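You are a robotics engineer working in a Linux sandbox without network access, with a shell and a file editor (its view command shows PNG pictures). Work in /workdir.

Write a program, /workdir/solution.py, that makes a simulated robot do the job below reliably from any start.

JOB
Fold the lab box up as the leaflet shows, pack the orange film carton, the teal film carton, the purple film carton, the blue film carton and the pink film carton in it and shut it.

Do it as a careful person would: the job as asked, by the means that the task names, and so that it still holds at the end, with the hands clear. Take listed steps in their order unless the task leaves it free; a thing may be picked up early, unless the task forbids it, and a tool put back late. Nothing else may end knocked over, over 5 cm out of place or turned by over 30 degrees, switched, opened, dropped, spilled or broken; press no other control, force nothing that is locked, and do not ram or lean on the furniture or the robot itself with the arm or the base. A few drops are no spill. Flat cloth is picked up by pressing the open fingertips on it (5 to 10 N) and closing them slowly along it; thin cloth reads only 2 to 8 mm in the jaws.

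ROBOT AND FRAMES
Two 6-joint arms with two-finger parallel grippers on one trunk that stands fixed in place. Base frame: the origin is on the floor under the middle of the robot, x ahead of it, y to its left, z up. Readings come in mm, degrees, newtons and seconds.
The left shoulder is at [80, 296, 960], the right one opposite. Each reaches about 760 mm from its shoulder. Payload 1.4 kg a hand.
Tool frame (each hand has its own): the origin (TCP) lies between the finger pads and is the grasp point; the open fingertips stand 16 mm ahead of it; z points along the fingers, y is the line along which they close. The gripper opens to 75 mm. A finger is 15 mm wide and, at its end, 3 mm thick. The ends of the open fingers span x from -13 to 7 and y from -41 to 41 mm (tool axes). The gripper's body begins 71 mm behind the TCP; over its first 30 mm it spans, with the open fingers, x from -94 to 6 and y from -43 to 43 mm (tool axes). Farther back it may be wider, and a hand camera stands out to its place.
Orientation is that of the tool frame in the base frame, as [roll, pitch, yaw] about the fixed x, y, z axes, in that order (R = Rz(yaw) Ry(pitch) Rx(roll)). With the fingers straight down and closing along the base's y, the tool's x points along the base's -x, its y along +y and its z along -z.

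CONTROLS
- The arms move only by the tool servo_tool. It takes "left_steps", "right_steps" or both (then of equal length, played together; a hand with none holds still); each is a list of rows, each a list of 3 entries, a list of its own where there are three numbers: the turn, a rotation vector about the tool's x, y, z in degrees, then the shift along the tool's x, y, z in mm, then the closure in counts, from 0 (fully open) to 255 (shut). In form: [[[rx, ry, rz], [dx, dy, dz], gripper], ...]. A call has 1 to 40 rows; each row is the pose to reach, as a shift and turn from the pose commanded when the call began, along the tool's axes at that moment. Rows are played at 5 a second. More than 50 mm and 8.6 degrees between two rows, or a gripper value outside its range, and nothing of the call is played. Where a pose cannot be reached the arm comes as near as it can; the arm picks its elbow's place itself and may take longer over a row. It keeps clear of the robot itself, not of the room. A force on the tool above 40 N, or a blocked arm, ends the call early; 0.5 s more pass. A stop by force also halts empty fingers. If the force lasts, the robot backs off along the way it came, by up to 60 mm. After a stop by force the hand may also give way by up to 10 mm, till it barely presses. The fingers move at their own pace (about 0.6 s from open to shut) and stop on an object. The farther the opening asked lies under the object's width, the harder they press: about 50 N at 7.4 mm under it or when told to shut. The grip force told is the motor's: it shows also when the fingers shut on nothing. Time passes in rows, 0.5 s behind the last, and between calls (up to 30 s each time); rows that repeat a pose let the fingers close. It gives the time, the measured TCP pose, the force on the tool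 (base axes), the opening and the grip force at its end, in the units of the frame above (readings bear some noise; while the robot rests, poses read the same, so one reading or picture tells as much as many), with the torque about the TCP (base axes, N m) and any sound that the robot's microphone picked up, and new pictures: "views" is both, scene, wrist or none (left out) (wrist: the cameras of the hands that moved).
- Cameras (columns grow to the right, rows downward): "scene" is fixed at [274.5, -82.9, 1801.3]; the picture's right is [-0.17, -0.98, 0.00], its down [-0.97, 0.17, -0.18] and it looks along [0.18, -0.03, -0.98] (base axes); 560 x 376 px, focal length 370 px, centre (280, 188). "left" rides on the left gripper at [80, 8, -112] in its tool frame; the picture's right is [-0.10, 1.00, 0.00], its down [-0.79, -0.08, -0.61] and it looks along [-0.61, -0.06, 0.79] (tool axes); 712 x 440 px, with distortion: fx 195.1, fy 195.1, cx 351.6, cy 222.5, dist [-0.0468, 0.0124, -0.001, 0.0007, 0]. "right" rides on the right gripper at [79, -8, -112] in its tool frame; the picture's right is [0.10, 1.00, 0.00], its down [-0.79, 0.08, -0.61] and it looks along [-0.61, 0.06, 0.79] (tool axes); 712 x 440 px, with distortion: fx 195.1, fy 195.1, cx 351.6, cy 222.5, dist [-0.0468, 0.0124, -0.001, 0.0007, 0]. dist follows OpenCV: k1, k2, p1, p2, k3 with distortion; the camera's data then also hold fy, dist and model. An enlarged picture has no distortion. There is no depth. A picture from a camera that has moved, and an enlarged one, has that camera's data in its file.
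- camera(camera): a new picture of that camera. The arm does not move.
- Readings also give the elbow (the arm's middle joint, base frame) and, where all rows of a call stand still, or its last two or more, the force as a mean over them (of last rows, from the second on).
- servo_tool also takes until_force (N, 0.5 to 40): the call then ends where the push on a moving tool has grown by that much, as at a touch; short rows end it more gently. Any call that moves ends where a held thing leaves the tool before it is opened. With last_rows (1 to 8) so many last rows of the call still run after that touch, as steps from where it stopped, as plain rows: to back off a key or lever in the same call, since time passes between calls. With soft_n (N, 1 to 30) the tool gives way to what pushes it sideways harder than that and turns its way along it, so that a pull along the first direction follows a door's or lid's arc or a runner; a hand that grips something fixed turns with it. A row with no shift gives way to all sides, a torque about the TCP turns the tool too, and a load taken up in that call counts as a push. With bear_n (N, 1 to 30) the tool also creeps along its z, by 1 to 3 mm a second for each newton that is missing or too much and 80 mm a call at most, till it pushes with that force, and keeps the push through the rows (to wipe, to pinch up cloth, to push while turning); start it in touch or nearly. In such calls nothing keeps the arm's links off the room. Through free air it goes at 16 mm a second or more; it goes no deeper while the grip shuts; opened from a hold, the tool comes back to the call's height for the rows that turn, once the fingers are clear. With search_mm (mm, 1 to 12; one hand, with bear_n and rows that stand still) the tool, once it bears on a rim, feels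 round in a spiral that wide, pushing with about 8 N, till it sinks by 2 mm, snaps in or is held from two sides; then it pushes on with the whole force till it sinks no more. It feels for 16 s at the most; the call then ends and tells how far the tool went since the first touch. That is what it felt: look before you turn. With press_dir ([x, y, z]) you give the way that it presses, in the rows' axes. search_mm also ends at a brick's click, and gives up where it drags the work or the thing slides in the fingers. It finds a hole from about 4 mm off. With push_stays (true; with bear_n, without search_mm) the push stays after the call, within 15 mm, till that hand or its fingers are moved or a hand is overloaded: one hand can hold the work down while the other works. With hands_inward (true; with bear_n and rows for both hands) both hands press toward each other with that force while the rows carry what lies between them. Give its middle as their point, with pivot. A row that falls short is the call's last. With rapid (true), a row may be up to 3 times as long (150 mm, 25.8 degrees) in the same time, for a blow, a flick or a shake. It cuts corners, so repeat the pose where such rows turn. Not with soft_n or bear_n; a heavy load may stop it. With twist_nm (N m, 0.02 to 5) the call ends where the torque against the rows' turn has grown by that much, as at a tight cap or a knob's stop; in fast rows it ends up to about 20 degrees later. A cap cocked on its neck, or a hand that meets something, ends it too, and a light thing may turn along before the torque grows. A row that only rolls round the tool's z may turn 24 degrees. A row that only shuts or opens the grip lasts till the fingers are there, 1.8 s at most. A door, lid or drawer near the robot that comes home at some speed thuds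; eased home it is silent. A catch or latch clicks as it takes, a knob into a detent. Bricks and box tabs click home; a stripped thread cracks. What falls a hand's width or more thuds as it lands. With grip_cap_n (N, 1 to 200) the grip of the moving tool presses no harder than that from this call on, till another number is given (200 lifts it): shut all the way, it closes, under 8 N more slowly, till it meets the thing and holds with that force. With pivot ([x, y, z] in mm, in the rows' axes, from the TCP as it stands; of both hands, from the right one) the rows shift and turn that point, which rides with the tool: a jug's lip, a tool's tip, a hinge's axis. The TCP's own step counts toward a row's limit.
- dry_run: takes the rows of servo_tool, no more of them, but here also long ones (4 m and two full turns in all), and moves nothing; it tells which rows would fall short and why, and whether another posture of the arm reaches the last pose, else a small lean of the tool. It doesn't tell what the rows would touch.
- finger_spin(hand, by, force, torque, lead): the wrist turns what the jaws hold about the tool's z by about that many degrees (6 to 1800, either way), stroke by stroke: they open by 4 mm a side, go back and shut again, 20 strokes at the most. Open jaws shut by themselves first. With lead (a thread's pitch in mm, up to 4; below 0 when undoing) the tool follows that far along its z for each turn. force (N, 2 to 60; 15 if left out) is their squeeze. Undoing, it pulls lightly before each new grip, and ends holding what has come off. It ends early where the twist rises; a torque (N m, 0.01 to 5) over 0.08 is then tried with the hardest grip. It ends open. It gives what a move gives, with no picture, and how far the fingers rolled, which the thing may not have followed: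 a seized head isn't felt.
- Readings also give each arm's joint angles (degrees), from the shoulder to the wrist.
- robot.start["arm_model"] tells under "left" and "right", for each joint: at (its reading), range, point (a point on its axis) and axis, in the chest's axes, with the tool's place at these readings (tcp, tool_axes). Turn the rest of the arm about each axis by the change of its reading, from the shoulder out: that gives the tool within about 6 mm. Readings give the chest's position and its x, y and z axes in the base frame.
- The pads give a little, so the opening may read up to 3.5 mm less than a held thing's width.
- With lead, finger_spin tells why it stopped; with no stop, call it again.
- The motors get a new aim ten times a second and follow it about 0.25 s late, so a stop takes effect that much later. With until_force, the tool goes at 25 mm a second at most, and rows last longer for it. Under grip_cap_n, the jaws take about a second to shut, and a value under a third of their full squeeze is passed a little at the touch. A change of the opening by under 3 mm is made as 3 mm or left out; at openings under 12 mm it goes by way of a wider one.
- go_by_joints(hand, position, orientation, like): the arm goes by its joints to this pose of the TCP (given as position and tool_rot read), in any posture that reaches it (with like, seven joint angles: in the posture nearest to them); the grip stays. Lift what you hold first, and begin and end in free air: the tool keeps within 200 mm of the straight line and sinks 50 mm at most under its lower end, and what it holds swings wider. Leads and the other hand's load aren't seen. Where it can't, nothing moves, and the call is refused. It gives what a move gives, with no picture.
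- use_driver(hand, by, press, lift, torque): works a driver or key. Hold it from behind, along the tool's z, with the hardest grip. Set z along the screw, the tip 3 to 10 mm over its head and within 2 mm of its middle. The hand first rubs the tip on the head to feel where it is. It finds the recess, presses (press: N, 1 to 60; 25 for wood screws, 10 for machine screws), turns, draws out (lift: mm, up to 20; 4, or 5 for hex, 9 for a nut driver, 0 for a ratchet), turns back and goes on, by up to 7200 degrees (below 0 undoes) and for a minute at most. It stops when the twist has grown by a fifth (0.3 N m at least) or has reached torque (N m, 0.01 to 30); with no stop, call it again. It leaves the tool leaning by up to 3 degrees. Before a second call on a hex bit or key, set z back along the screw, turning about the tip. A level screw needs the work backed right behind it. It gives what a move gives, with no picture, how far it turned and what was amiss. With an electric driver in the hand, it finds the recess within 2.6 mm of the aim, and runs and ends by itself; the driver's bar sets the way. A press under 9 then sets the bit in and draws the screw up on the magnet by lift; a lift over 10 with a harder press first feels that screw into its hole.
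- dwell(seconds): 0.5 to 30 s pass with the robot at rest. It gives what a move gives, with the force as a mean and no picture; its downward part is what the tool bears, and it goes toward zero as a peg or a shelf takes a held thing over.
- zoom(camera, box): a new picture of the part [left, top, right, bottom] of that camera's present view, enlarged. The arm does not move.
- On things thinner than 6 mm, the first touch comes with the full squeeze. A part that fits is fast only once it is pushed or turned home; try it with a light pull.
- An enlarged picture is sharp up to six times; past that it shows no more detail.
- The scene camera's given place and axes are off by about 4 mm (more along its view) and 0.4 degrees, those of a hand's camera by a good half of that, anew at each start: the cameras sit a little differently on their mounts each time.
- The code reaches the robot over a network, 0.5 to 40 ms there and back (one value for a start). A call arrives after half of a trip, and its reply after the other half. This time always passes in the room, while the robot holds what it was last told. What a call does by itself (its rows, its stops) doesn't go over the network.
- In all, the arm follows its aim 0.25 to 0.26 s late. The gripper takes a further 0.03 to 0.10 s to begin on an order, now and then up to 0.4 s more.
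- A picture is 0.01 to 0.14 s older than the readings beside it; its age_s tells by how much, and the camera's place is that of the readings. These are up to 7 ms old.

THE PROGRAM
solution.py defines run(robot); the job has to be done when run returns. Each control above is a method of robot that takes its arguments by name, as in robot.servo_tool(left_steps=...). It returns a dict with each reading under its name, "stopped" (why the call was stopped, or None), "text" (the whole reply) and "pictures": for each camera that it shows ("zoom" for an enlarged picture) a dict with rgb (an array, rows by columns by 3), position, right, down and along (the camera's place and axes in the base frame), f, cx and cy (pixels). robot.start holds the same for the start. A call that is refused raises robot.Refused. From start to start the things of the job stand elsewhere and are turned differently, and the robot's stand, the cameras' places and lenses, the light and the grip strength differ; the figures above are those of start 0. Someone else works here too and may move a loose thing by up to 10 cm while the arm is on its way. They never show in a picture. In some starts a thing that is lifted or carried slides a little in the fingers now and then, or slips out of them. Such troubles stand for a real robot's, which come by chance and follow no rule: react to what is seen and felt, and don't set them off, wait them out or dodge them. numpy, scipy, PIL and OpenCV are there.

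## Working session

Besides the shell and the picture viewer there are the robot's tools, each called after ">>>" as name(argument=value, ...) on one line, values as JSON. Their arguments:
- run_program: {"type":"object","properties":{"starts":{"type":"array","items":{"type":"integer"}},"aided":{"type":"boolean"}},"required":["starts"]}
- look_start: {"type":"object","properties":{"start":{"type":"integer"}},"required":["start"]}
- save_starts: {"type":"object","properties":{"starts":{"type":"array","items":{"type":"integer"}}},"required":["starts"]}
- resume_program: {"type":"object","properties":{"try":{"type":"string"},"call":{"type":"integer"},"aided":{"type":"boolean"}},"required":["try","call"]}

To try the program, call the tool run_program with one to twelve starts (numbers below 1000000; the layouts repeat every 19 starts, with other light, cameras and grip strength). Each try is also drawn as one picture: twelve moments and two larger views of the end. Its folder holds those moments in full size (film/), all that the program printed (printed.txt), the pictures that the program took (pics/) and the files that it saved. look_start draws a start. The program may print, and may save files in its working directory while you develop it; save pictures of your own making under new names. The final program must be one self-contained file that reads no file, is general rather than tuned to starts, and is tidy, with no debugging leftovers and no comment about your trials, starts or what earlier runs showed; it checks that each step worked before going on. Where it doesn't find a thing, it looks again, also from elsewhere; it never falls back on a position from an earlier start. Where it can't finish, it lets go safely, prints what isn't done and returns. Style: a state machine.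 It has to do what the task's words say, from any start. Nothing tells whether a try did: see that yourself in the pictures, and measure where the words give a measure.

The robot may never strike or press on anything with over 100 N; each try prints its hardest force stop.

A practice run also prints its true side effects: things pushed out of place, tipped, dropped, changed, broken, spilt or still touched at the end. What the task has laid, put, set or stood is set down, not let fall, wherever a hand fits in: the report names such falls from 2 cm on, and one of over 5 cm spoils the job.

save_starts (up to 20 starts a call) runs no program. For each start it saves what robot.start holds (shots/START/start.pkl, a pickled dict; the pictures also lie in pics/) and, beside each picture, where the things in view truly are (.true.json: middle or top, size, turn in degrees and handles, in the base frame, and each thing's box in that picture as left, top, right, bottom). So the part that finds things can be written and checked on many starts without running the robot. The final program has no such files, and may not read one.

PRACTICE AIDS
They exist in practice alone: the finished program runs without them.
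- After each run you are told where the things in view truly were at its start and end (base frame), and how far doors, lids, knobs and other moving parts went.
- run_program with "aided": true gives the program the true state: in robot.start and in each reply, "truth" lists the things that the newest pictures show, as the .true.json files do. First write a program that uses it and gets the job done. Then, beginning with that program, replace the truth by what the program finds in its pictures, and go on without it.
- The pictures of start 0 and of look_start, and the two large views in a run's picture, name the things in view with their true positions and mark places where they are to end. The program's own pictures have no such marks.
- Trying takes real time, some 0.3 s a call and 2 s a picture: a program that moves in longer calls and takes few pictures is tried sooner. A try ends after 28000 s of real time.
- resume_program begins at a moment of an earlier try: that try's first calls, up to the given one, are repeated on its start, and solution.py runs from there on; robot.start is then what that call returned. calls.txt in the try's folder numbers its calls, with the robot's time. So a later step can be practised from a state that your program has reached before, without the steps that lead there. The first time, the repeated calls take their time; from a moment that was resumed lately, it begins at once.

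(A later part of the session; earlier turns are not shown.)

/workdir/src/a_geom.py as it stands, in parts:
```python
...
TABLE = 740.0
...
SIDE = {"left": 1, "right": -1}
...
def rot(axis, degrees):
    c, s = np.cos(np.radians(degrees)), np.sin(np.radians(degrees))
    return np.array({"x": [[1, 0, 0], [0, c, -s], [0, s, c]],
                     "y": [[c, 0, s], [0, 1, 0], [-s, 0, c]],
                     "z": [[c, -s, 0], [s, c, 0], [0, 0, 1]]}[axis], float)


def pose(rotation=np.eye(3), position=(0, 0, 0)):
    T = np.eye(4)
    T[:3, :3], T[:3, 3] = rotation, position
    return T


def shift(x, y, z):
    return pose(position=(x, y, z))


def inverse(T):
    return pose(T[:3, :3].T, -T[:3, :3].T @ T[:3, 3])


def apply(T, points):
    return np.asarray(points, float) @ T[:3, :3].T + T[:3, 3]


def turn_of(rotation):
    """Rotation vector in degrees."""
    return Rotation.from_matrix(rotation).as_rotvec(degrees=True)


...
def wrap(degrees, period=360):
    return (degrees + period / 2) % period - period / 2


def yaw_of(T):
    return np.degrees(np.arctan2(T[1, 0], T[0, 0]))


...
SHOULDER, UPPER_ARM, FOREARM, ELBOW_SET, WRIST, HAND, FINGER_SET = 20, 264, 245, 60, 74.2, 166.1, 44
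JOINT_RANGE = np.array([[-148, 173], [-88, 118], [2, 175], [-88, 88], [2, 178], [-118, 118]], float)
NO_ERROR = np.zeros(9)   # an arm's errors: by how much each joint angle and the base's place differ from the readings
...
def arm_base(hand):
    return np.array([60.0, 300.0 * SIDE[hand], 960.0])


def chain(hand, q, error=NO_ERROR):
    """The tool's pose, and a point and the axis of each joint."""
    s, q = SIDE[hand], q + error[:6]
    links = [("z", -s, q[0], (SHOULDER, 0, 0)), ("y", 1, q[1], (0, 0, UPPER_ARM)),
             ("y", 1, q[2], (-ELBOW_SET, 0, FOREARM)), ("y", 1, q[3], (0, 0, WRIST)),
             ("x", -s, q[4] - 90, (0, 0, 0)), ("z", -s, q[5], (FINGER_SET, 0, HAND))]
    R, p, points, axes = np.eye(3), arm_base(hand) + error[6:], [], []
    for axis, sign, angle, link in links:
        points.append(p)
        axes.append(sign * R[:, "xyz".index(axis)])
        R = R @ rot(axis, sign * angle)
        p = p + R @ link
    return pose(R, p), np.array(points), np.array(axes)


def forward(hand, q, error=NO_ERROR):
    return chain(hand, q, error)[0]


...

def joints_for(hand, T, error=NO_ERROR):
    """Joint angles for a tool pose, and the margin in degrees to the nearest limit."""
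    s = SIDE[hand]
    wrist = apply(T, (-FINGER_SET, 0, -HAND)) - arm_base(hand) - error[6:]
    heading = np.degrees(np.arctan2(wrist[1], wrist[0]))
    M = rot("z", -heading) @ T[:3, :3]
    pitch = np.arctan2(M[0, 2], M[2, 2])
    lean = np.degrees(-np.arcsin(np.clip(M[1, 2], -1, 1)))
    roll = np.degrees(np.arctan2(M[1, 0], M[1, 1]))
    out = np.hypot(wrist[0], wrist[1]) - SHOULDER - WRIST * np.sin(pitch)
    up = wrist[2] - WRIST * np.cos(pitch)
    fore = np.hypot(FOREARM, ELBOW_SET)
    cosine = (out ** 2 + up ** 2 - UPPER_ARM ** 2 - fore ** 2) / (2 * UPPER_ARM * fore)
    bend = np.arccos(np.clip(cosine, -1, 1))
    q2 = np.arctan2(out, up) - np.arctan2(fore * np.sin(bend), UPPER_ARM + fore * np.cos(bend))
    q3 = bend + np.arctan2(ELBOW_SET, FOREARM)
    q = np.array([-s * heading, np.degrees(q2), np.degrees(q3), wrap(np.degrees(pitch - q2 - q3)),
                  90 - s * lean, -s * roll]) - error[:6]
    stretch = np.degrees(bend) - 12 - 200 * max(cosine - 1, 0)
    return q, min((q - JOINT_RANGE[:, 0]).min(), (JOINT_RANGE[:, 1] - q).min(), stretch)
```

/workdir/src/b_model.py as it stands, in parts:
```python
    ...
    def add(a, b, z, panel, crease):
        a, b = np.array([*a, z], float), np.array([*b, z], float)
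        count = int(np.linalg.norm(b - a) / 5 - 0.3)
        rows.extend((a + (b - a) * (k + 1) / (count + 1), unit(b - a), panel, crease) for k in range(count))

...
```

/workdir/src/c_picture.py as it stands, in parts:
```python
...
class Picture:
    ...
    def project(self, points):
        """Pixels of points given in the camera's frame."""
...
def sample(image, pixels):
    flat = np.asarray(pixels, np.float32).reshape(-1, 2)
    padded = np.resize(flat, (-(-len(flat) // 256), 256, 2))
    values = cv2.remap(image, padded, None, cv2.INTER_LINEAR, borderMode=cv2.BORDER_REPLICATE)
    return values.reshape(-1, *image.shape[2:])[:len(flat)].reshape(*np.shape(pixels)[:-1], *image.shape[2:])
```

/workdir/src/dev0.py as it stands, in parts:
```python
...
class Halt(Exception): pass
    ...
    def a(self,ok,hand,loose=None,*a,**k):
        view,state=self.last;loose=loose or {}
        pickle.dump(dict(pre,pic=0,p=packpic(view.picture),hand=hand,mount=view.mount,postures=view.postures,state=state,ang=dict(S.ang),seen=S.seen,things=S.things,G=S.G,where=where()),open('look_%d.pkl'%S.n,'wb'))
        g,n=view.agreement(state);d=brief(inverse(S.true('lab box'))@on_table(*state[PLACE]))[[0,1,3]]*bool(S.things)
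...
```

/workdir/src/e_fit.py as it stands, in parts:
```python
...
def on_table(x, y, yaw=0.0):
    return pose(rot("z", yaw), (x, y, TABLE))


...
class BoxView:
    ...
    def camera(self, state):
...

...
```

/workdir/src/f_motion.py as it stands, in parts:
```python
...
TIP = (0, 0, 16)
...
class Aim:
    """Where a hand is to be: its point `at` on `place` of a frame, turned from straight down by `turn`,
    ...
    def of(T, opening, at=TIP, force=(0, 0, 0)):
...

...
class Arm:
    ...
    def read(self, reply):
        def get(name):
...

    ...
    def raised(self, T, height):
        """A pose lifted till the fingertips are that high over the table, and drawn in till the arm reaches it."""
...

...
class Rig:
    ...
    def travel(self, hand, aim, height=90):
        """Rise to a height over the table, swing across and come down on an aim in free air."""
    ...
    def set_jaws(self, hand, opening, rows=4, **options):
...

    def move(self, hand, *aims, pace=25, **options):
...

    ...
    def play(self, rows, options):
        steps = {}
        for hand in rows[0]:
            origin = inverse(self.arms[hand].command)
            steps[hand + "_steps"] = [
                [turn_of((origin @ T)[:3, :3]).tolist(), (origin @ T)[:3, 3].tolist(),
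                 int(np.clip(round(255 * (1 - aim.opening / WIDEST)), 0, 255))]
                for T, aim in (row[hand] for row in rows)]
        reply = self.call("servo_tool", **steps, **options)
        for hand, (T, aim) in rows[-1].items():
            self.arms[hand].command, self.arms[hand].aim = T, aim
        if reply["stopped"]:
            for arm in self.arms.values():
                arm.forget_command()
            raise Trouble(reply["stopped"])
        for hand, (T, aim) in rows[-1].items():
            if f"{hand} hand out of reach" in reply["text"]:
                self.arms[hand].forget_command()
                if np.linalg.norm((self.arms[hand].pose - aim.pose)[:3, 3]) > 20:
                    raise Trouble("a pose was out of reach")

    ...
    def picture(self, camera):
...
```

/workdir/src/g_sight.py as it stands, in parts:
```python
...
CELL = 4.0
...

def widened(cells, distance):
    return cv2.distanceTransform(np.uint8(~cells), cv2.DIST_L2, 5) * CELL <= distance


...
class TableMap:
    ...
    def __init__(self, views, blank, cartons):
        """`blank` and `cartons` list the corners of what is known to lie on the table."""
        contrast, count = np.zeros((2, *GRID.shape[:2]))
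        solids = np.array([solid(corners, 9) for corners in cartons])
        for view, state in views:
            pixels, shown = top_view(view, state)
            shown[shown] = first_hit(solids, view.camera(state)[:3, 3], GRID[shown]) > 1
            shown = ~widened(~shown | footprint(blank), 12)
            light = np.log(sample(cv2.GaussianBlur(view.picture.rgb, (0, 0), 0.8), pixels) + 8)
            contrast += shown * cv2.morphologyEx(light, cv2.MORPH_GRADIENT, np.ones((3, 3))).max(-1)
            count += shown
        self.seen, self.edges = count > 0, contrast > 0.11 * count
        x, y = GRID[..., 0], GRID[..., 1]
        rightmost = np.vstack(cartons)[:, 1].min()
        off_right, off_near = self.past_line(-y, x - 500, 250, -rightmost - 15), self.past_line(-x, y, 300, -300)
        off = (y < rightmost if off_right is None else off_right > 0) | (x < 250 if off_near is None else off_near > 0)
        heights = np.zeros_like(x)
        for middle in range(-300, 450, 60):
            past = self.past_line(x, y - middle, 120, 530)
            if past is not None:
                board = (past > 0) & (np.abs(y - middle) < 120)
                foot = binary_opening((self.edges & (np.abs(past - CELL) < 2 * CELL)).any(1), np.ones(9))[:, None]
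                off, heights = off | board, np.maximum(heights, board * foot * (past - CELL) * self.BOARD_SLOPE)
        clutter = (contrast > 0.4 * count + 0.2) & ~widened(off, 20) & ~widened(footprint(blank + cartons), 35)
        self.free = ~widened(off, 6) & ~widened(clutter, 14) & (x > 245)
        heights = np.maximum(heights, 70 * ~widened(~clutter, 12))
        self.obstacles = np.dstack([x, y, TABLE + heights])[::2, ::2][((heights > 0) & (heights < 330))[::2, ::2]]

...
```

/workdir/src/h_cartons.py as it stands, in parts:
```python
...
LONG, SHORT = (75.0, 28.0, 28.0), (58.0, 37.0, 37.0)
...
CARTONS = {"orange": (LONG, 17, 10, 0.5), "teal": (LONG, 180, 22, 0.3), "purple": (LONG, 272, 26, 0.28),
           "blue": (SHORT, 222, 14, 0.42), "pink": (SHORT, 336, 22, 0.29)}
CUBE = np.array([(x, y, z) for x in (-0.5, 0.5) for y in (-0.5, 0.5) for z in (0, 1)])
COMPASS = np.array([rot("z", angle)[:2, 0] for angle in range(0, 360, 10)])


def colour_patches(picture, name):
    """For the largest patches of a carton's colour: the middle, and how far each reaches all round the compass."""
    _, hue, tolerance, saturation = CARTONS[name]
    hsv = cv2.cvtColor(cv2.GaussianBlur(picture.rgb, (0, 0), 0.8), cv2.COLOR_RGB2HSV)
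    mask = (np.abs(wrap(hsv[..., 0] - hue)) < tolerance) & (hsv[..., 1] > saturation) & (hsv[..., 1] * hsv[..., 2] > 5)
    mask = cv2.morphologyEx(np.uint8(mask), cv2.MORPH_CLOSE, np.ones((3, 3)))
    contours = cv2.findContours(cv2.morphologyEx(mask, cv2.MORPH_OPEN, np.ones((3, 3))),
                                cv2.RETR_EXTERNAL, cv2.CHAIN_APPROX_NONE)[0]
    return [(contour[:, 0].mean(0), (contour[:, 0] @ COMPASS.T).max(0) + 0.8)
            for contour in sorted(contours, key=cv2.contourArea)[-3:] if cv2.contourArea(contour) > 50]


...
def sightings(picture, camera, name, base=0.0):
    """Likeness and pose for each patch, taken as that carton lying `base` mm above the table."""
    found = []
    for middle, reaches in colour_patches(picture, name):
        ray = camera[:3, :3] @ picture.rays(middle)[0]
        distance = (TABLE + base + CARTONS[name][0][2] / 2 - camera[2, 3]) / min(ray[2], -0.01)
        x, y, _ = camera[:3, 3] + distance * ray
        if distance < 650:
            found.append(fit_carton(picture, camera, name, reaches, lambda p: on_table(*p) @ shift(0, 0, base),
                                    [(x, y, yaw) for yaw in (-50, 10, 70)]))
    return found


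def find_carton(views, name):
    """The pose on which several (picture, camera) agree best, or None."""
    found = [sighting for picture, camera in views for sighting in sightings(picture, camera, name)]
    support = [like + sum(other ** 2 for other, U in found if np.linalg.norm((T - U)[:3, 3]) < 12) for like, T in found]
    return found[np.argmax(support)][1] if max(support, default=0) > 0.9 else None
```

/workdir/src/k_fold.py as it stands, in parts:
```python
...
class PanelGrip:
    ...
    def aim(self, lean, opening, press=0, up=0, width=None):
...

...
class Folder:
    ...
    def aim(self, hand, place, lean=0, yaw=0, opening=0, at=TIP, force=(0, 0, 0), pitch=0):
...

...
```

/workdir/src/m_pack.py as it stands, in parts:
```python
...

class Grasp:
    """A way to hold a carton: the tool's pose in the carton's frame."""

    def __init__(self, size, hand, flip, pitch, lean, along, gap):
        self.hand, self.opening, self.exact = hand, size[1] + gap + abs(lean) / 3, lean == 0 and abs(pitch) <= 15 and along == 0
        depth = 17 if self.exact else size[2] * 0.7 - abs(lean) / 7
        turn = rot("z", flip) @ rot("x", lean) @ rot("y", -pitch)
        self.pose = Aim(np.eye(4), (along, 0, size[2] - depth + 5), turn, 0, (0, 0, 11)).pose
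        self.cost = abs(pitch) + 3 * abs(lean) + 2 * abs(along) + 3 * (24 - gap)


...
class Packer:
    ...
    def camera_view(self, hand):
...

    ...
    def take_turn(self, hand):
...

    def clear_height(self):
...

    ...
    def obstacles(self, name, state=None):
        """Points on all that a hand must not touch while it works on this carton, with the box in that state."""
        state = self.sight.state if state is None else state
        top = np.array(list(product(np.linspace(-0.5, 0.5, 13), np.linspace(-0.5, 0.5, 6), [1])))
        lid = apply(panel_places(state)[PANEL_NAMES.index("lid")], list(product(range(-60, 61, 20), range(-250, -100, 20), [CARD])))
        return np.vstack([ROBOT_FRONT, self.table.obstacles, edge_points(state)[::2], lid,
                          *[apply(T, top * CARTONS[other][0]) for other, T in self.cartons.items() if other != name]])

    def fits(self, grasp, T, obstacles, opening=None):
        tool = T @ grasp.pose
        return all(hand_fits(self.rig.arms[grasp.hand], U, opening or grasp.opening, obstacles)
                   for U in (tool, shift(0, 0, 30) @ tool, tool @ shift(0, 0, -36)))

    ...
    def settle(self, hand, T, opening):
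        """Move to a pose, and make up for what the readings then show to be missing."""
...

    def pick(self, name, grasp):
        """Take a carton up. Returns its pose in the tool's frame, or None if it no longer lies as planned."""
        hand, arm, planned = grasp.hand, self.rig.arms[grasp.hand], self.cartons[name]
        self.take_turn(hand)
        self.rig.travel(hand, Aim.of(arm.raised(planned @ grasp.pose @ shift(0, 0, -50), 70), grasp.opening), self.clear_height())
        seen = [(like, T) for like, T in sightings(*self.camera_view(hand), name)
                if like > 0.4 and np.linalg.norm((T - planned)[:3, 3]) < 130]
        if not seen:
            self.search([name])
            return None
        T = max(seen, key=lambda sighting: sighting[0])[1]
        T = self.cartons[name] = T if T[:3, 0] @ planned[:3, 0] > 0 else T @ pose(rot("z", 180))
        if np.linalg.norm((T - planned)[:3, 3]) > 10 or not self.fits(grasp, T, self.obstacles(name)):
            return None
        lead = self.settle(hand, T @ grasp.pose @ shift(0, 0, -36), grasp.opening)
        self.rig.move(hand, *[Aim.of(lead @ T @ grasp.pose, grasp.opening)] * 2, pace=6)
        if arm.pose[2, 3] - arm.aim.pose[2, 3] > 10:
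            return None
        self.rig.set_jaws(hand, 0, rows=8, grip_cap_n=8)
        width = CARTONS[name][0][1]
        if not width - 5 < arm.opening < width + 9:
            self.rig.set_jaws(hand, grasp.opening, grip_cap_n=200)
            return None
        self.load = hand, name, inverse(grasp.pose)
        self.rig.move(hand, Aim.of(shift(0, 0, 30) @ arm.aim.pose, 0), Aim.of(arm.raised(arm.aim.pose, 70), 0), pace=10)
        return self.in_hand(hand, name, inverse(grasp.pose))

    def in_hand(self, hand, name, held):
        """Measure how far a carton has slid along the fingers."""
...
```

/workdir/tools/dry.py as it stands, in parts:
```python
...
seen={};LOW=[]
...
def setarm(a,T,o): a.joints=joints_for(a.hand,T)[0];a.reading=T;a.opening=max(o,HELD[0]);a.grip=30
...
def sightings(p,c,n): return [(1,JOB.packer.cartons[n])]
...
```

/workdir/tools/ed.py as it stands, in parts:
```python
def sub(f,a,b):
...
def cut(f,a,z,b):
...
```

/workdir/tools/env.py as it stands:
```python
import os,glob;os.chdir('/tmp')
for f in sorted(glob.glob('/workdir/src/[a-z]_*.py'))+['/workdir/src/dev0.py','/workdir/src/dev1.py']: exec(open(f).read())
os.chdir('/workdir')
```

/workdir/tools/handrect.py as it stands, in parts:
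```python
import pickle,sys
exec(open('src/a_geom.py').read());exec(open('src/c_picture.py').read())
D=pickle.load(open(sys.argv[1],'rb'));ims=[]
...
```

```bash
cd /workdir && python3 - <<'E'
exec(open('/workdir/tools/ed.py').read())
sub('a_geom.py','''def chain(hand, q, error=NO_ERROR):''','''def base_error(hand, q, error):
    """The error of the base's place. It fades as the elbow straightens."""
    outward = abs(error[6:] @ rot("z", -SIDE[hand] * q[0])[:, 0])
    return error[6:] * min(max(q[2] - 14, 1) / (4 * outward + 0.1), 1)


def chain(hand, q, error=NO_ERROR):''')
sub('a_geom.py','np.eye(3), arm_base(hand) + error[6:], [], []','np.eye(3), arm_base(hand) + base_error(hand, q, error), [], []')
sub('a_geom.py','''def joints_for(hand, T, error=NO_ERROR):
    """Joint angles for a tool pose, and the margin in degrees to the nearest limit."""
    s = SIDE[hand]
    wrist = apply(T, (-FINGER_SET, 0, -HAND)) - arm_base(hand) - error[6:]
''','''def solve_arm(hand, T, base):
    """Joint angles for a tool pose, and the margin in degrees to a stretched elbow."""
    s = SIDE[hand]
    wrist = apply(T, (-FINGER_SET, 0, -HAND)) - base
''')
cut('a_geom.py','''                  90 - s * lean, -s * roll]) - error[:6]''',None,'''                  90 - s * lean, -s * roll])
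    return q, np.degrees(bend) - 12 - 200 * max(cosine - 1, 0)


def joints_for(hand, T, error=NO_ERROR):
    """Joint readings for a tool pose, and the margin in degrees to the nearest limit."""
    offset = error[6:]
    for _ in range(4):
        q, stretch = solve_arm(hand, T, arm_base(hand) + offset)
        change = base_error(hand, q, error) - offset
        if not change.any():
            break
        offset = offset + 0.85 * change
    q = q - error[:6]
    return q, min((q - JOINT_RANGE[:, 0]).min(), (JOINT_RANGE[:, 1] - q).min(), stretch)
''')
E
cat > /tmp/t.py <<'E'
exec(open('/workdir/tools/env.py').read())
for e in ([0,-1,1,4,0,0,22,-5,-3],[0,-1,1,-4,0,0,-22,5,3]):
  e=np.array(e,float)
  for q3 in (20,26,30,35,45,60,80,100):
    q=np.array([25,60,q3,50,95,20.]);T=forward('right',q,e);r,m=joints_for('right',T,e);print(q3,round(r[2],1),round(np.linalg.norm((forward('right',r,e)-T)[:3,3]),2),end=' | ')
  print()
E
python3 /tmp/t.py; cat tools/dry.py; sed -n 1,140p src/k_fold.py
```

```text
20 24.1 1.07 | 26 27.6 0.83 | 30 30.9 0.66 | 35 35.5 0.5 | 45 45.2 0.29 | 60 60.1 0.14 | 80 80.0 0.02 | 100 100.0 0.0 | 
20 19.0 0.72 | 26 26.0 0.02 | 30 30.0 0.03 | 35 35.0 0.02 | 45 45.0 0.0 | 60 60.0 0.0 | 80 80.0 0.0 | 100 100.0 0.0 | 
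exec(open('/workdir/tools/env.py').read())
import types
LAY=pickle.load(open('view/layouts.pkl','rb'));FULL=sys.argv[1]=='full'
seen={};LOW=[]
def log(*a):
    if a[0]=='  TIGHT':
        for n,v in a[2].items(): seen.setdefault(a[3],{})[n]=min(v,seen.get(a[3],{}).get(n,0))
def setarm(a,T,o): a.joints=joints_for(a.hand,T)[0];a.reading=T;a.opening=max(o,HELD[0]);a.grip=30
HELD=[2.5]
HP=np.array([(x,y,z) for x,y,z in FINGER]);HP=np.array([a+(b-a)*s for a in HP for b in HP for s in(0,.25,.5)])
PP=np.array([(x,y,z) for x in(-94,14) for y in(-56,56) for z in range(-58,-160,-8)]+[(112,y,z) for y in(-24,24) for z in(-100,-120,-145)])
def _play(self,rows,options):
    for row in rows:
        for h,(T,aim) in row.items():
            if FULL:
                P=apply(aim.pose,np.vstack([PP]+[(HP+(0,aim.opening/2,0))*(1,s,1) for s in(1,-1)]))
                if PHASE[0]: LOW.append(P[P[:,2]<783])
            if any(f.name=='travel' for f in traceback.extract_stack()) and any_inside(hand_solids(aim.pose,aim.opening,True),edge_points(JOB.sight.state),1) and apply(aim.pose,TIP)[2]>770: seen.setdefault(where(),{})['BOX']=1
    for h,(T,aim) in rows[-1].items():
        a=self.arms[h];a.command,a.aim=T,aim;setarm(a,aim.pose,aim.opening)
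    if options.get('grip_cap_n')==12: self.clicks+=1
    if 'grip_cap_n' in options: HELD[0]=33 if options['grip_cap_n']<12 else 2.5;a.opening=max(aim.opening,HELD[0])
Rig.call=lambda *a,**k:{'stopped':None,'text':''}
def look(self,hand,loose=None,*a,**k):
    w=where()
    for n in loose or {}:
        self.state[ANGLE[n]]=min(self.angles[n]+14,40) if 'lift>' in w else {'flap':62,'back':33,'lid':0 if 'bend' in w else 65,'inner':7}.get(n,90)
    return True
Sight.look=look
Packer.camera_view=lambda *a:(0,0);Packer.in_hand=lambda s,h,n,held:held
def sightings(p,c,n): return [(1,JOB.packer.cartons[n])]
PHASE=[0];S=types.SimpleNamespace(n=0)
wrapm(Job,'lift_sides',None,lambda s:PHASE.__setitem__(0,1));wrapm(Job,'pack',None,lambda s:PHASE.__setitem__(0,0))
wrapm(Packer,'move',None,lambda s,n,g,sp:out.append('%s:%s%d%s'%(n[:2],g.hand[0],g.cost,brief(sp)[[0,1,3]])));wrapm(Packer,'pack',None,lambda s,n,g,t:out.append('%s:%s%d'%(n[:2].upper(),g.hand[0],g.cost)))
def wd(self): out.append('TROUBLE %s'%sys.exc_info()[1]);raise Halt
Job.withdraw=wd
if not FULL:
    def skip(self):
        self.sight.state[PLACE]=*PACK_AT,0;self.sight.state[ANGLES]=90;self.sight.expect({'floor':0,'back':33,'lid':0,'flap':62});out.append('|')
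        for h in HANDS: self.rig.arms[h].aim=Aim(np.eye(4),(320,300*SIDE[h],930),np.eye(3),40);self.rig.arms[h].command=self.rig.arms[h].aim.pose;setarm(self.rig.arms[h],self.rig.arms[h].aim.pose,40)
        return 'pack'
    Job.lift_sides=skip;Job.shut=lambda s:'done'
_print=print
for s in map(int,sys.argv[2:] or range(19)):
    R=types.SimpleNamespace(start=pickle.load(open('shots/%d/start.pkl'%s,'rb')));JOB=Job(R);L=LAY[s];out=[];t0=time.time()
    for h in HANDS: a=JOB.rig.arms[h];setarm(a,pose(DOWN,(320,300*SIDE[h],946)),40);a.forget_command()
    JOB.sight.state[PLACE]=*L['lab box'][0][:2],wrap(L['lab box'][1]-180)
    JOB.packer.cartons={n:on_table(*L[n+' film carton'][0][:2],L[n+' film carton'][1]) for n in CARTONS}
    f=glob.glob('view/table_%d.pkl'%s);C=np.array([T[:2,3] for T in JOB.packer.cartons.values()])
    JOB.packer.table=types.SimpleNamespace(**pickle.load(open(f[0],'rb'))) if f else types.SimpleNamespace(obstacles=np.zeros((0,3)),free=(GRID[...,0]>250)&(GRID[...,0]<max(585,np.sort(C[:,0])[-2]+20))&(GRID[...,1]<375)&(GRID[...,1]>min(-250,C[:,1].min()-20)))
    print=lambda *a:None
    try: JOB.run('clear_space')
    except Halt: pass
    print=_print;print(s,*out,'%.0fs'%(time.time()-t0))
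    for k,v in seen.items(): print('    ',k,v)
    seen.clear()
if FULL:
    P=np.vstack(LOW)
    print([(y,*np.percentile(P[abs(P[:,1]-y)<20,0],(0,100)).astype(int).tolist()) for y in range(-400,440,40) if (abs(P[:,1]-y)<20).any()],P[:,1].min(),P[:,1].max())


# ---------------------------------------------------------------- folding

OVER_LID = 190   # a height at which the hands pass over the raised lid


class PanelGrip:
    """A hand that straddles a flat panel: the inner fingertip by its crease, the outer one at its edge.
    The frame stands on the table under the crease, with x towards the edge. A lean is towards -x."""

    PRESS = 25

    def __init__(self, rig, hand, frame, length, yaw):
        self.rig, self.hand, self.frame, self.length, self.yaw = rig, hand, frame, length, yaw
        self.arm, self.x = rig.arms[hand], -8.0

    def aim(self, lean, opening, press=0, up=0, width=None):
        at = (0, np.sign(self.yaw) * ((width or opening) / 2 + 1.5), TIP[2])
        return Aim(self.frame, (self.x, 0, CARD + up), rot("y", -lean) @ rot("z", self.yaw), opening, at, (0, 0, -press))

    def move(self, *aims, **options):
        self.rig.move(self.hand, *aims, **options)

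    def stroke(self, angle):
        """Pinch the panel, which rests at `angle`, and roll over the inner tip, so that the outer one lifts the edge."""
        span, lean = self.length * np.cos(np.radians(angle + 6)), -3 if angle < 5 else -1.5
        wide, opening = span + 16, span + 1
        self.rig.travel(self.hand, self.aim(-3, wide, up=self.length))
        self.move(self.aim(-3, wide, up=8), self.aim(-3, wide, 4, up=-2), self.aim(-3, wide, 10),
                  self.aim(lean, wide, self.PRESS), pace=7)
        self.x = -6.0
        try:
            self.move(*[self.aim(lean, opening + gap, self.PRESS) for gap in (10.5, 7, 3.5, 0, 0)])
            if self.arm.grip < (9 if angle < 7 else 20):
                opening -= 3.2
                self.move(*[self.aim(lean + 1, opening, self.PRESS)] * 2)
            for lean, seconds in ((15, 3), (24, 7)) if angle < 7 else ((22, 3), (35, 8)):
                self.move(self.aim(lean, opening, self.PRESS, width=span), pace=2.4)
                self.rig.wait(seconds)
            self.move(self.aim(lean, opening + 5, 6))
        except Trouble:
            lean = np.degrees(np.arcsin((inverse(self.frame) @ self.arm.pose)[0, 2]))
        self.move(self.aim(lean, span + 12), self.aim(lean, wide, up=12), self.aim(0, wide, up=12))


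def about(angle, below, above):
    return angle - below, angle + above


class Folder:
    """The moves that fold the box. Places are in the box's frame."""

    # For each hand: where it looks from, as place, lean and yaw.
    VIEWS = {"left": {"tray": ((0, 100, 90), 15, -90), "near side": ((-50, 70, 85), 20, -15), "far side": ((75, 90, 85), 15, -95),
                      "front": ((40, 150, 80), 30, 0), "inner": ((40, 160, 80), 30, 0), "lid": ((0, 20, 110), 25, -40)},
             "right": {"tray": ((0, -100, 90), 15, -90), "near side": ((-50, -70, 85), 20, -15), "far side": ((60, -90, 85), 15, -95),
                       "near wing": ((-45, -240, 80), 25, -15), "far wing": ((65, -230, 85), 20, -95), "flap": ((30, -290, 70), 35, 0)}}
    # For each panel that is lifted off the table: its length, the place along the crease and the hand's yaw.
    FLAT = {"side": (47.7, 0, -90), "wing": (39.1, -212, 90), "flap": (39.1, -10, 0), "inner": (45.2, -12, 0)}
    # For each panel that is laid over: the place along the crease, the right hand's lean, yaw and pitch, and its last push.
    LAYING = {"far side": (-15, 20, 65, 0, 13), "near side": (-33, 24, -90, -2, 9), "flap": (-10, 20, 0, 0, 4),
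              "near wing": (-212, 20, 62, 0, 6), "far wing": (-212, 20, 50, 0, 6)}

    def __init__(self, rig, sight):
        self.rig, self.sight = rig, sight

    def angle(self, name):
        return self.sight.angles[name]

    def aim(self, hand, place, lean=0, yaw=0, opening=0, at=TIP, force=(0, 0, 0), pitch=0):
        return Aim(self.sight.box, place, tilt(hand, lean, yaw, pitch), opening, at, force)

    def crease(self, name, along):
        _, point, axis, _ = PANELS[name]
        outward = np.degrees(np.arctan2(axis[0], -axis[1]))
        return self.sight.box @ pose(rot("z", outward), (*(point + along * np.abs(axis)), 0)), outward

    def inspect(self, hand, view, loose=None, moved=3.0):
        """Look at the box; if that fails, again from farther off."""
        place, lean, yaw = self.VIEWS[hand][view]
        for up, turn in ((0, 0), (40, 25), (90, 0)):
            self.rig.travel(hand, self.aim(hand, np.add(place, (0, 0, up)), lean, yaw + turn))
            if self.sight.look(hand, loose, moved):
                return
        raise Trouble("the box is not to be seen")

    def hold(self, hand, place, lean, yaw, force=20):
        """Pin the box to the table with shut fingers."""
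        def above(up, press=0):
            return self.aim(hand, np.add(place, (0, 0, up)), lean, yaw, force=(0, 0, -press))

        self.rig.travel(hand, above(70))
        self.sight.look(hand)
        self.rig.move(hand, above(70), above(12), pace=15)
        self.rig.move(hand, above(-2, 4), above(0, force), above(0, force), pace=6)

    def slide(self, x, y, tolerance=7):
        """Slide the blank over the table under two fingertips. Returns False if it no longer lay where it had been."""
        rig, goal, along = self.rig, on_table(x, y), {"left": 95, "right": -115}

        def finger(hand, s, up=0, press=0, pull=0):
            spot = (np.clip(330 - apply(start, (0, along[hand], 0))[0], 10, 75), along[hand], 1 + up)
            way = unit(apply(goal, spot) - apply(start, spot) + 1e-6)
            return Aim(np.eye(4), apply(blend(start, goal, s), spot), tilt(hand, 20, -70), 0, force=pull * way - (0, 0, press))

        for _ in range(10):
            start = self.sight.box
            if np.abs((start - goal)[:2, 3]).max() < tolerance and abs(yaw_of(start)) < tolerance / 2.3:
                return True
            for hand in sorted(HANDS, key=lambda hand: abs(rig.arms[hand].pose[1, 3] - start[1, 3])):
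                rig.travel(hand, finger(hand, 0, 60))
            self.sight.look("left")
            if np.linalg.norm((self.sight.box - start)[:2, 3]) > 15:
                return False
            rig.move_together({hand: [finger(hand, 0, 12), finger(hand, 0, 0, 6),
                                      *[finger(hand, s, 0, 7, 4) for s in (0, 0.25, 0.5, 0.75, 1, 1)],
                                      finger(hand, 1, 0, 6), finger(hand, 1, 30)] for hand in HANDS}, pace=6)
            self.sight.state[PLACE] = x, y, 0
            rig.rest("right")
            self.inspect("left", "front", moved=25)
        raise Trouble("the blank does not slide")

    def carry(self, x, y):
        """Move the tray by its front wall."""
        def grip(frame, z, opening):
            return Aim(frame, (0, 73, z), np.eye(3), opening)

        goal = on_table(x, y)
        self.rig.rest("right")
        for _ in range(4):
            self.inspect("left", "front", moved=6)
            box = self.sight.box
            if np.linalg.norm((box - goal)[:2, 3]) < 9 and abs(yaw_of(box)) < 3:
                return
            self.rig.travel("left", grip(box, 70, 35))
            self.rig.move("left", grip(box, 15, 35), *[grip(box, 15, 0)] * 5, pace=12)
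            self.rig.move("left", grip(box, 17, 0), grip(goal, 17, 0), grip(goal, 15, 0), pace=8)
            self.sight.state[PLACE] = x, y, 0
            self.rig.set_jaws("left", 35)
```

```bash
cd /workdir && mkdir -p src/v4 && cp src/*.py src/v4/ && python3 - <<'E'
exec(open('/workdir/tools/ed.py').read())
cut('h_cartons.py','def colour_patches','    contours = ','''def colour_mask(picture, name):
    _, hue, tolerance, saturation = CARTONS[name]
    hsv = cv2.cvtColor(cv2.GaussianBlur(picture.rgb, (0, 0), 0.8), cv2.COLOR_RGB2HSV)
    return np.uint8((np.abs(wrap(hsv[..., 0] - hue)) < tolerance) & (hsv[..., 1] > saturation) & (hsv[..., 1] * hsv[..., 2] > 5))


def shows_top(picture, camera, name, T):
    """Whether a picture has a carton's colour where its top would be at T."""
    return sample(colour_mask(picture, name), picture.project(apply(inverse(camera) @ T, TOP * CARTONS[name][0]))).mean() > 0.25


def colour_patches(picture, name):
    """For the largest patches of a carton's colour: the middle, and how far each reaches all round the compass."""
    mask = cv2.morphologyEx(colour_mask(picture, name), cv2.MORPH_CLOSE, np.ones((3, 3)))
''')
sub('h_cartons.py','COMPASS = ','TOP = np.array(list(product(np.linspace(-0.5, 0.5, 13), np.linspace(-0.5, 0.5, 6), [1])))\nCOMPASS = ')
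sub('m_pack.py','''        top = np.array(list(product(np.linspace(-0.5, 0.5, 13), np.linspace(-0.5, 0.5, 6), [1])))
''','')
sub('m_pack.py','apply(T, top * CARTONS','apply(T, TOP * CARTONS')
sub('m_pack.py','''class Grasp:''','''def tip_height(T, opening):
    """How high the lowest corner of the fingertips is over the table."""
    return apply(T, list(product((7, -8), (-opening / 2 - 2, opening / 2 + 2), TIP[2:])))[:, 2].min() - TABLE


class Grasp:''')
cut('m_pack.py','        depth = 17 if','        self.cost','''        T = Aim(np.eye(4), (along, 0, 0), rot("z", flip) @ rot("x", lean) @ rot("y", -pitch), 0, (0, 0, 9)).pose
        clearance = 3 if not self.exact else size[2] - (21 if size == LONG else 18)
        self.pose = shift(0, 0, clearance - tip_height(on_table(0, 0) @ T, size[1])) @ T
''')
cut('m_pack.py','    def pick(self','        self.rig.set_jaws(hand, 0, rows=8, grip_cap_n=8)','''    def look_closely(self, hand, name):
        """Measure a carton under the hand anew, and note which others have been moved. Returns whether it was seen."""
        view, found = self.camera_view(hand), False
        for other, known in self.cartons.items():
            like, T = max((sighting for sighting in sightings(*view, other) if distance(sighting[1], known) < 130),
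                          key=lambda sighting: sighting[0], default=(0, known))
            if like > 0.4 if other == name else like > 0.7 and distance(T, known) > 25 and other not in self.packed:
                self.cartons[other] = T if T[:3, 0] @ known[:3, 0] > 0 else T @ pose(rot("z", 180))
                found |= other == name
        return found

    def pick(self, name, grasp):
        """Take a carton up. Returns its pose in the tool's frame, or None if it no longer lies as planned."""
        hand, arm, planned = grasp.hand, self.rig.arms[grasp.hand], self.cartons[name]
        self.take_turn(hand)
        self.rig.travel(hand, Aim.of(arm.raised(planned @ grasp.pose @ shift(0, 0, -50), 70), grasp.opening), self.clear_height())
        if not self.look_closely(hand, name):
            self.lost.add(name)
            return None
        tool = self.cartons[name] @ grasp.pose
        if distance(self.cartons[name], planned) > 12 or abs(yaw_of(inverse(planned) @ self.cartons[name])) > 12:
            return None
        tool = self.settle(hand, tool @ shift(0, 0, -grasp.approach), grasp.opening) @ tool
        self.rig.move(hand, *[Aim.of(shift(0, 0, -down) @ tool, grasp.opening)
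                              for down in (0, *[tip_height(tool, grasp.opening) + 12] * 2)], pace=6)
        table = tip_height(arm.pose, grasp.opening) + 1   # where the readings put the table that the fingertips now touch
        if table > 14:
            return None
        self.rig.move(hand, Aim.of(shift(0, 0, table) @ tool, grasp.opening), pace=4)
''')
sub('m_pack.py','''        self.load = hand, name, inverse(grasp.pose)
''','''        held = inverse(shift(0, 0, arm.pose[2, 3] - arm.aim.pose[2, 3]) @ grasp.pose)
        self.load = hand, name, held
''')
sub('m_pack.py','return self.in_hand(hand, name, inverse(grasp.pose))','return self.in_hand(hand, name, held)')
sub('m_pack.py','''        self.cost = ''','''        self.approach = (size[2] - clearance + 14) / -T[2, 2]
        self.cost = ''')
sub('m_pack.py','tool @ shift(0, 0, -36)))','tool @ shift(0, 0, -grasp.approach)))')
sub('a_geom.py','''def turn_of(''','''def distance(A, B):
    return np.linalg.norm((A - B)[:3, 3])


def turn_of(''')
sub('h_cartons.py','np.linalg.norm((T - U)[:3, 3])','distance(T, U)')
sub('h_cartons.py','''        distance = (TABLE + base + CARTONS[name][0][2] / 2 - camera[2, 3]) / min(ray[2], -0.01)
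        x, y, _ = camera[:3, 3] + distance * ray
        if distance < 650:''','''        way = (TABLE + base + CARTONS[name][0][2] / 2 - camera[2, 3]) / min(ray[2], -0.01)
        x, y, _ = camera[:3, 3] + way * ray
        if way < 650:''')
sub('f_motion.py','np.linalg.norm((self.arms[hand].pose - aim.pose)[:3, 3])','distance(self.arms[hand].pose, aim.pose)')
sub('g_sight.py','def widened(cells, distance):','def widened(cells, margin):')
sub('g_sight.py','* CELL <= distance','* CELL <= margin')
sub('g_sight.py','~widened(clutter, 14) & (x > 245)','~widened(clutter, 24) & ~widened(~self.seen & (y > 330), 10) & (x > 245)')
s=open('/workdir/tools/dry.py').read()
s=s.replace("a=self.arms[h];a.command,a.aim=T,aim;setarm(a,aim.pose,aim.opening)","a=self.arms[h];a.command,a.aim=T,aim;setarm(a,shift(0,0,max(0,-1-tip_height(aim.pose,aim.opening)))@aim.pose,aim.opening)")
open('/workdir/tools/dry.py','w').write(s)
E
grep -n "distance" src/[a-z]_*.py | grep -v "distance(" ; timeout 550 python3 tools/dry.py part 2>&1 | grep -v "^    " | sed 's/  */ /g;s/\[ /[/g'
```

```text
src/g_sight.py:27:    return cv2.distanceTransform(np.uint8(~cells), cv2.DIST_L2, 5) * CELL <= margin
0 bl:r28[544 -112 0] te:l51[448 332 -90] pu:l28[508 308 -90] pi:r116[544 -208 75] | OR:l0 TE:l0 PU:l0 BL:r15 PI:r0 2s
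1 or:l0[448 284 -90] bl:r15[544 -124 -75] pi:r0[544 -256 -90] te:l38[544 116 75] pu:l38[532 212 -90] | OR:l0 TE:l0 PU:l0 BL:r0 PI:r0 2s
2 or:l15[304 404 -30] te:l78[484 284 60] pu:l65[532 176 -90] bl:r15[556 -232 75] pi:r70[532 -328 -90] | OR:l0 TE:l0 PU:l0 BL:r0 PI:r0 2s
3 te:l0[448 284 -90] bl:r0[544 -268 -90] or:l28[532 152 -90] pi:l93[508 284 45] te:l47[448 320 -90] | OR:l0 TE:l0 PU:r0 BL:r0 PI:l0 2s
4 or:l15[532 116 -90] pu:l15[484 296 -75] bl:r15[544 -124 -75] pi:r0[544 -220 -90] te:l28[532 212 -90] | OR:l0 TE:l0 PU:l0 BL:r0 PI:r0 2s
5 te:r15[424 -316 -90] pu:l0[460 284 -75] bl:r0[484 -304 -90] pi:r0[340 -304 0] or:l15[544 116 75] te:r27[532 -220 -90] | OR:l0 TE:r0 PU:l0 BL:r0 PI:r0 2s
6 pu:l0[448 284 -90] pi:r15[544 -112 0] | OR:l0 TE:l15 PU:l0 BL:r15 PI:r15 1s
7 bl:r25[544 -124 -90] pi:l15[460 284 -75] te:l65[568 80 -90] | OR:l15 PU:l0 TE:l15 BL:r0 PI:l0 2s
8 or:l0[448 296 -90] pu:l15[532 116 -90] bl:r0[544 -160 -90] pi:r47[340 -40 -45] pi:l0[508 260 -15] | TE:l0 PU:l0 OR:l15 BL:r0 PI:l0 2s
9 te:l0[532 116 -90] pu:l0[532 212 -90] bl:r0[376 -328 15] pi:r0[448 -304 -90] | OR:l0 TE:l0 PU:l0 BL:r0 PI:r0 2s
10 pu:r0[556 -136 -75] bl:r0[340 -40 -45] bl:l0[460 308 -90] pi:r15[544 -244 -90] | OR:l15 TE:l15 PU:r0 BL:l0 PI:r0 2s
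11 bl:r0[544 -148 -90] pi:r0[544 -220 -90] or:l65[472 332 -60] te:l15[532 260 -90] | OR:l0 TE:l0 PU:l15 BL:r0 PI:r0 2s
12 bl:l28[460 272 -90] or:l28[520 308 -90] te:r38[568 -136 75] pi:r38[568 -220 -90] | OR:l15 TE:r15 PU:l0 BL:l0 PI:r0 2s
13 pu:r15[532 -232 -90] pi:r0[544 -148 -90] bl:r0[340 -40 -45] bl:l0[280 440 -90] | OR:l0 TE:l0 PU:r0 BL:l0 PI:r0 2s
14 or:l0[532 188 -90] te:r15[532 -220 -90] bl:r0[544 -136 -75] | OR:l0 TE:r0 PU:l0 BL:r0 PI:r15 2s
15 pu:l28[544 224 -90] bl:r15[544 -148 -90] | OR:l0 TE:l0 PU:l0 BL:r0 PI:r15 2s
16 or:l0[448 284 -90] te:l28[532 116 -90] pu:r28[400 -340 0] | OR:l0 TE:l0 PU:r0 BL:r15 PI:r0 2s
17 pu:l15[448 296 -90] pi:r0[544 -220 -90] or:l15[532 176 -90] te:l42[568 56 -90] | OR:l0 PU:l0 TE:l15 BL:r0 PI:r0 2s
18 te:l0[292 404 -30] bl:l28[376 392 0] or:l0[448 284 -90] pu:r15[532 -268 -90] pi:r15[544 -160 -90] | OR:l0 TE:l0 PU:r0 BL:l0 PI:r0 2s
```

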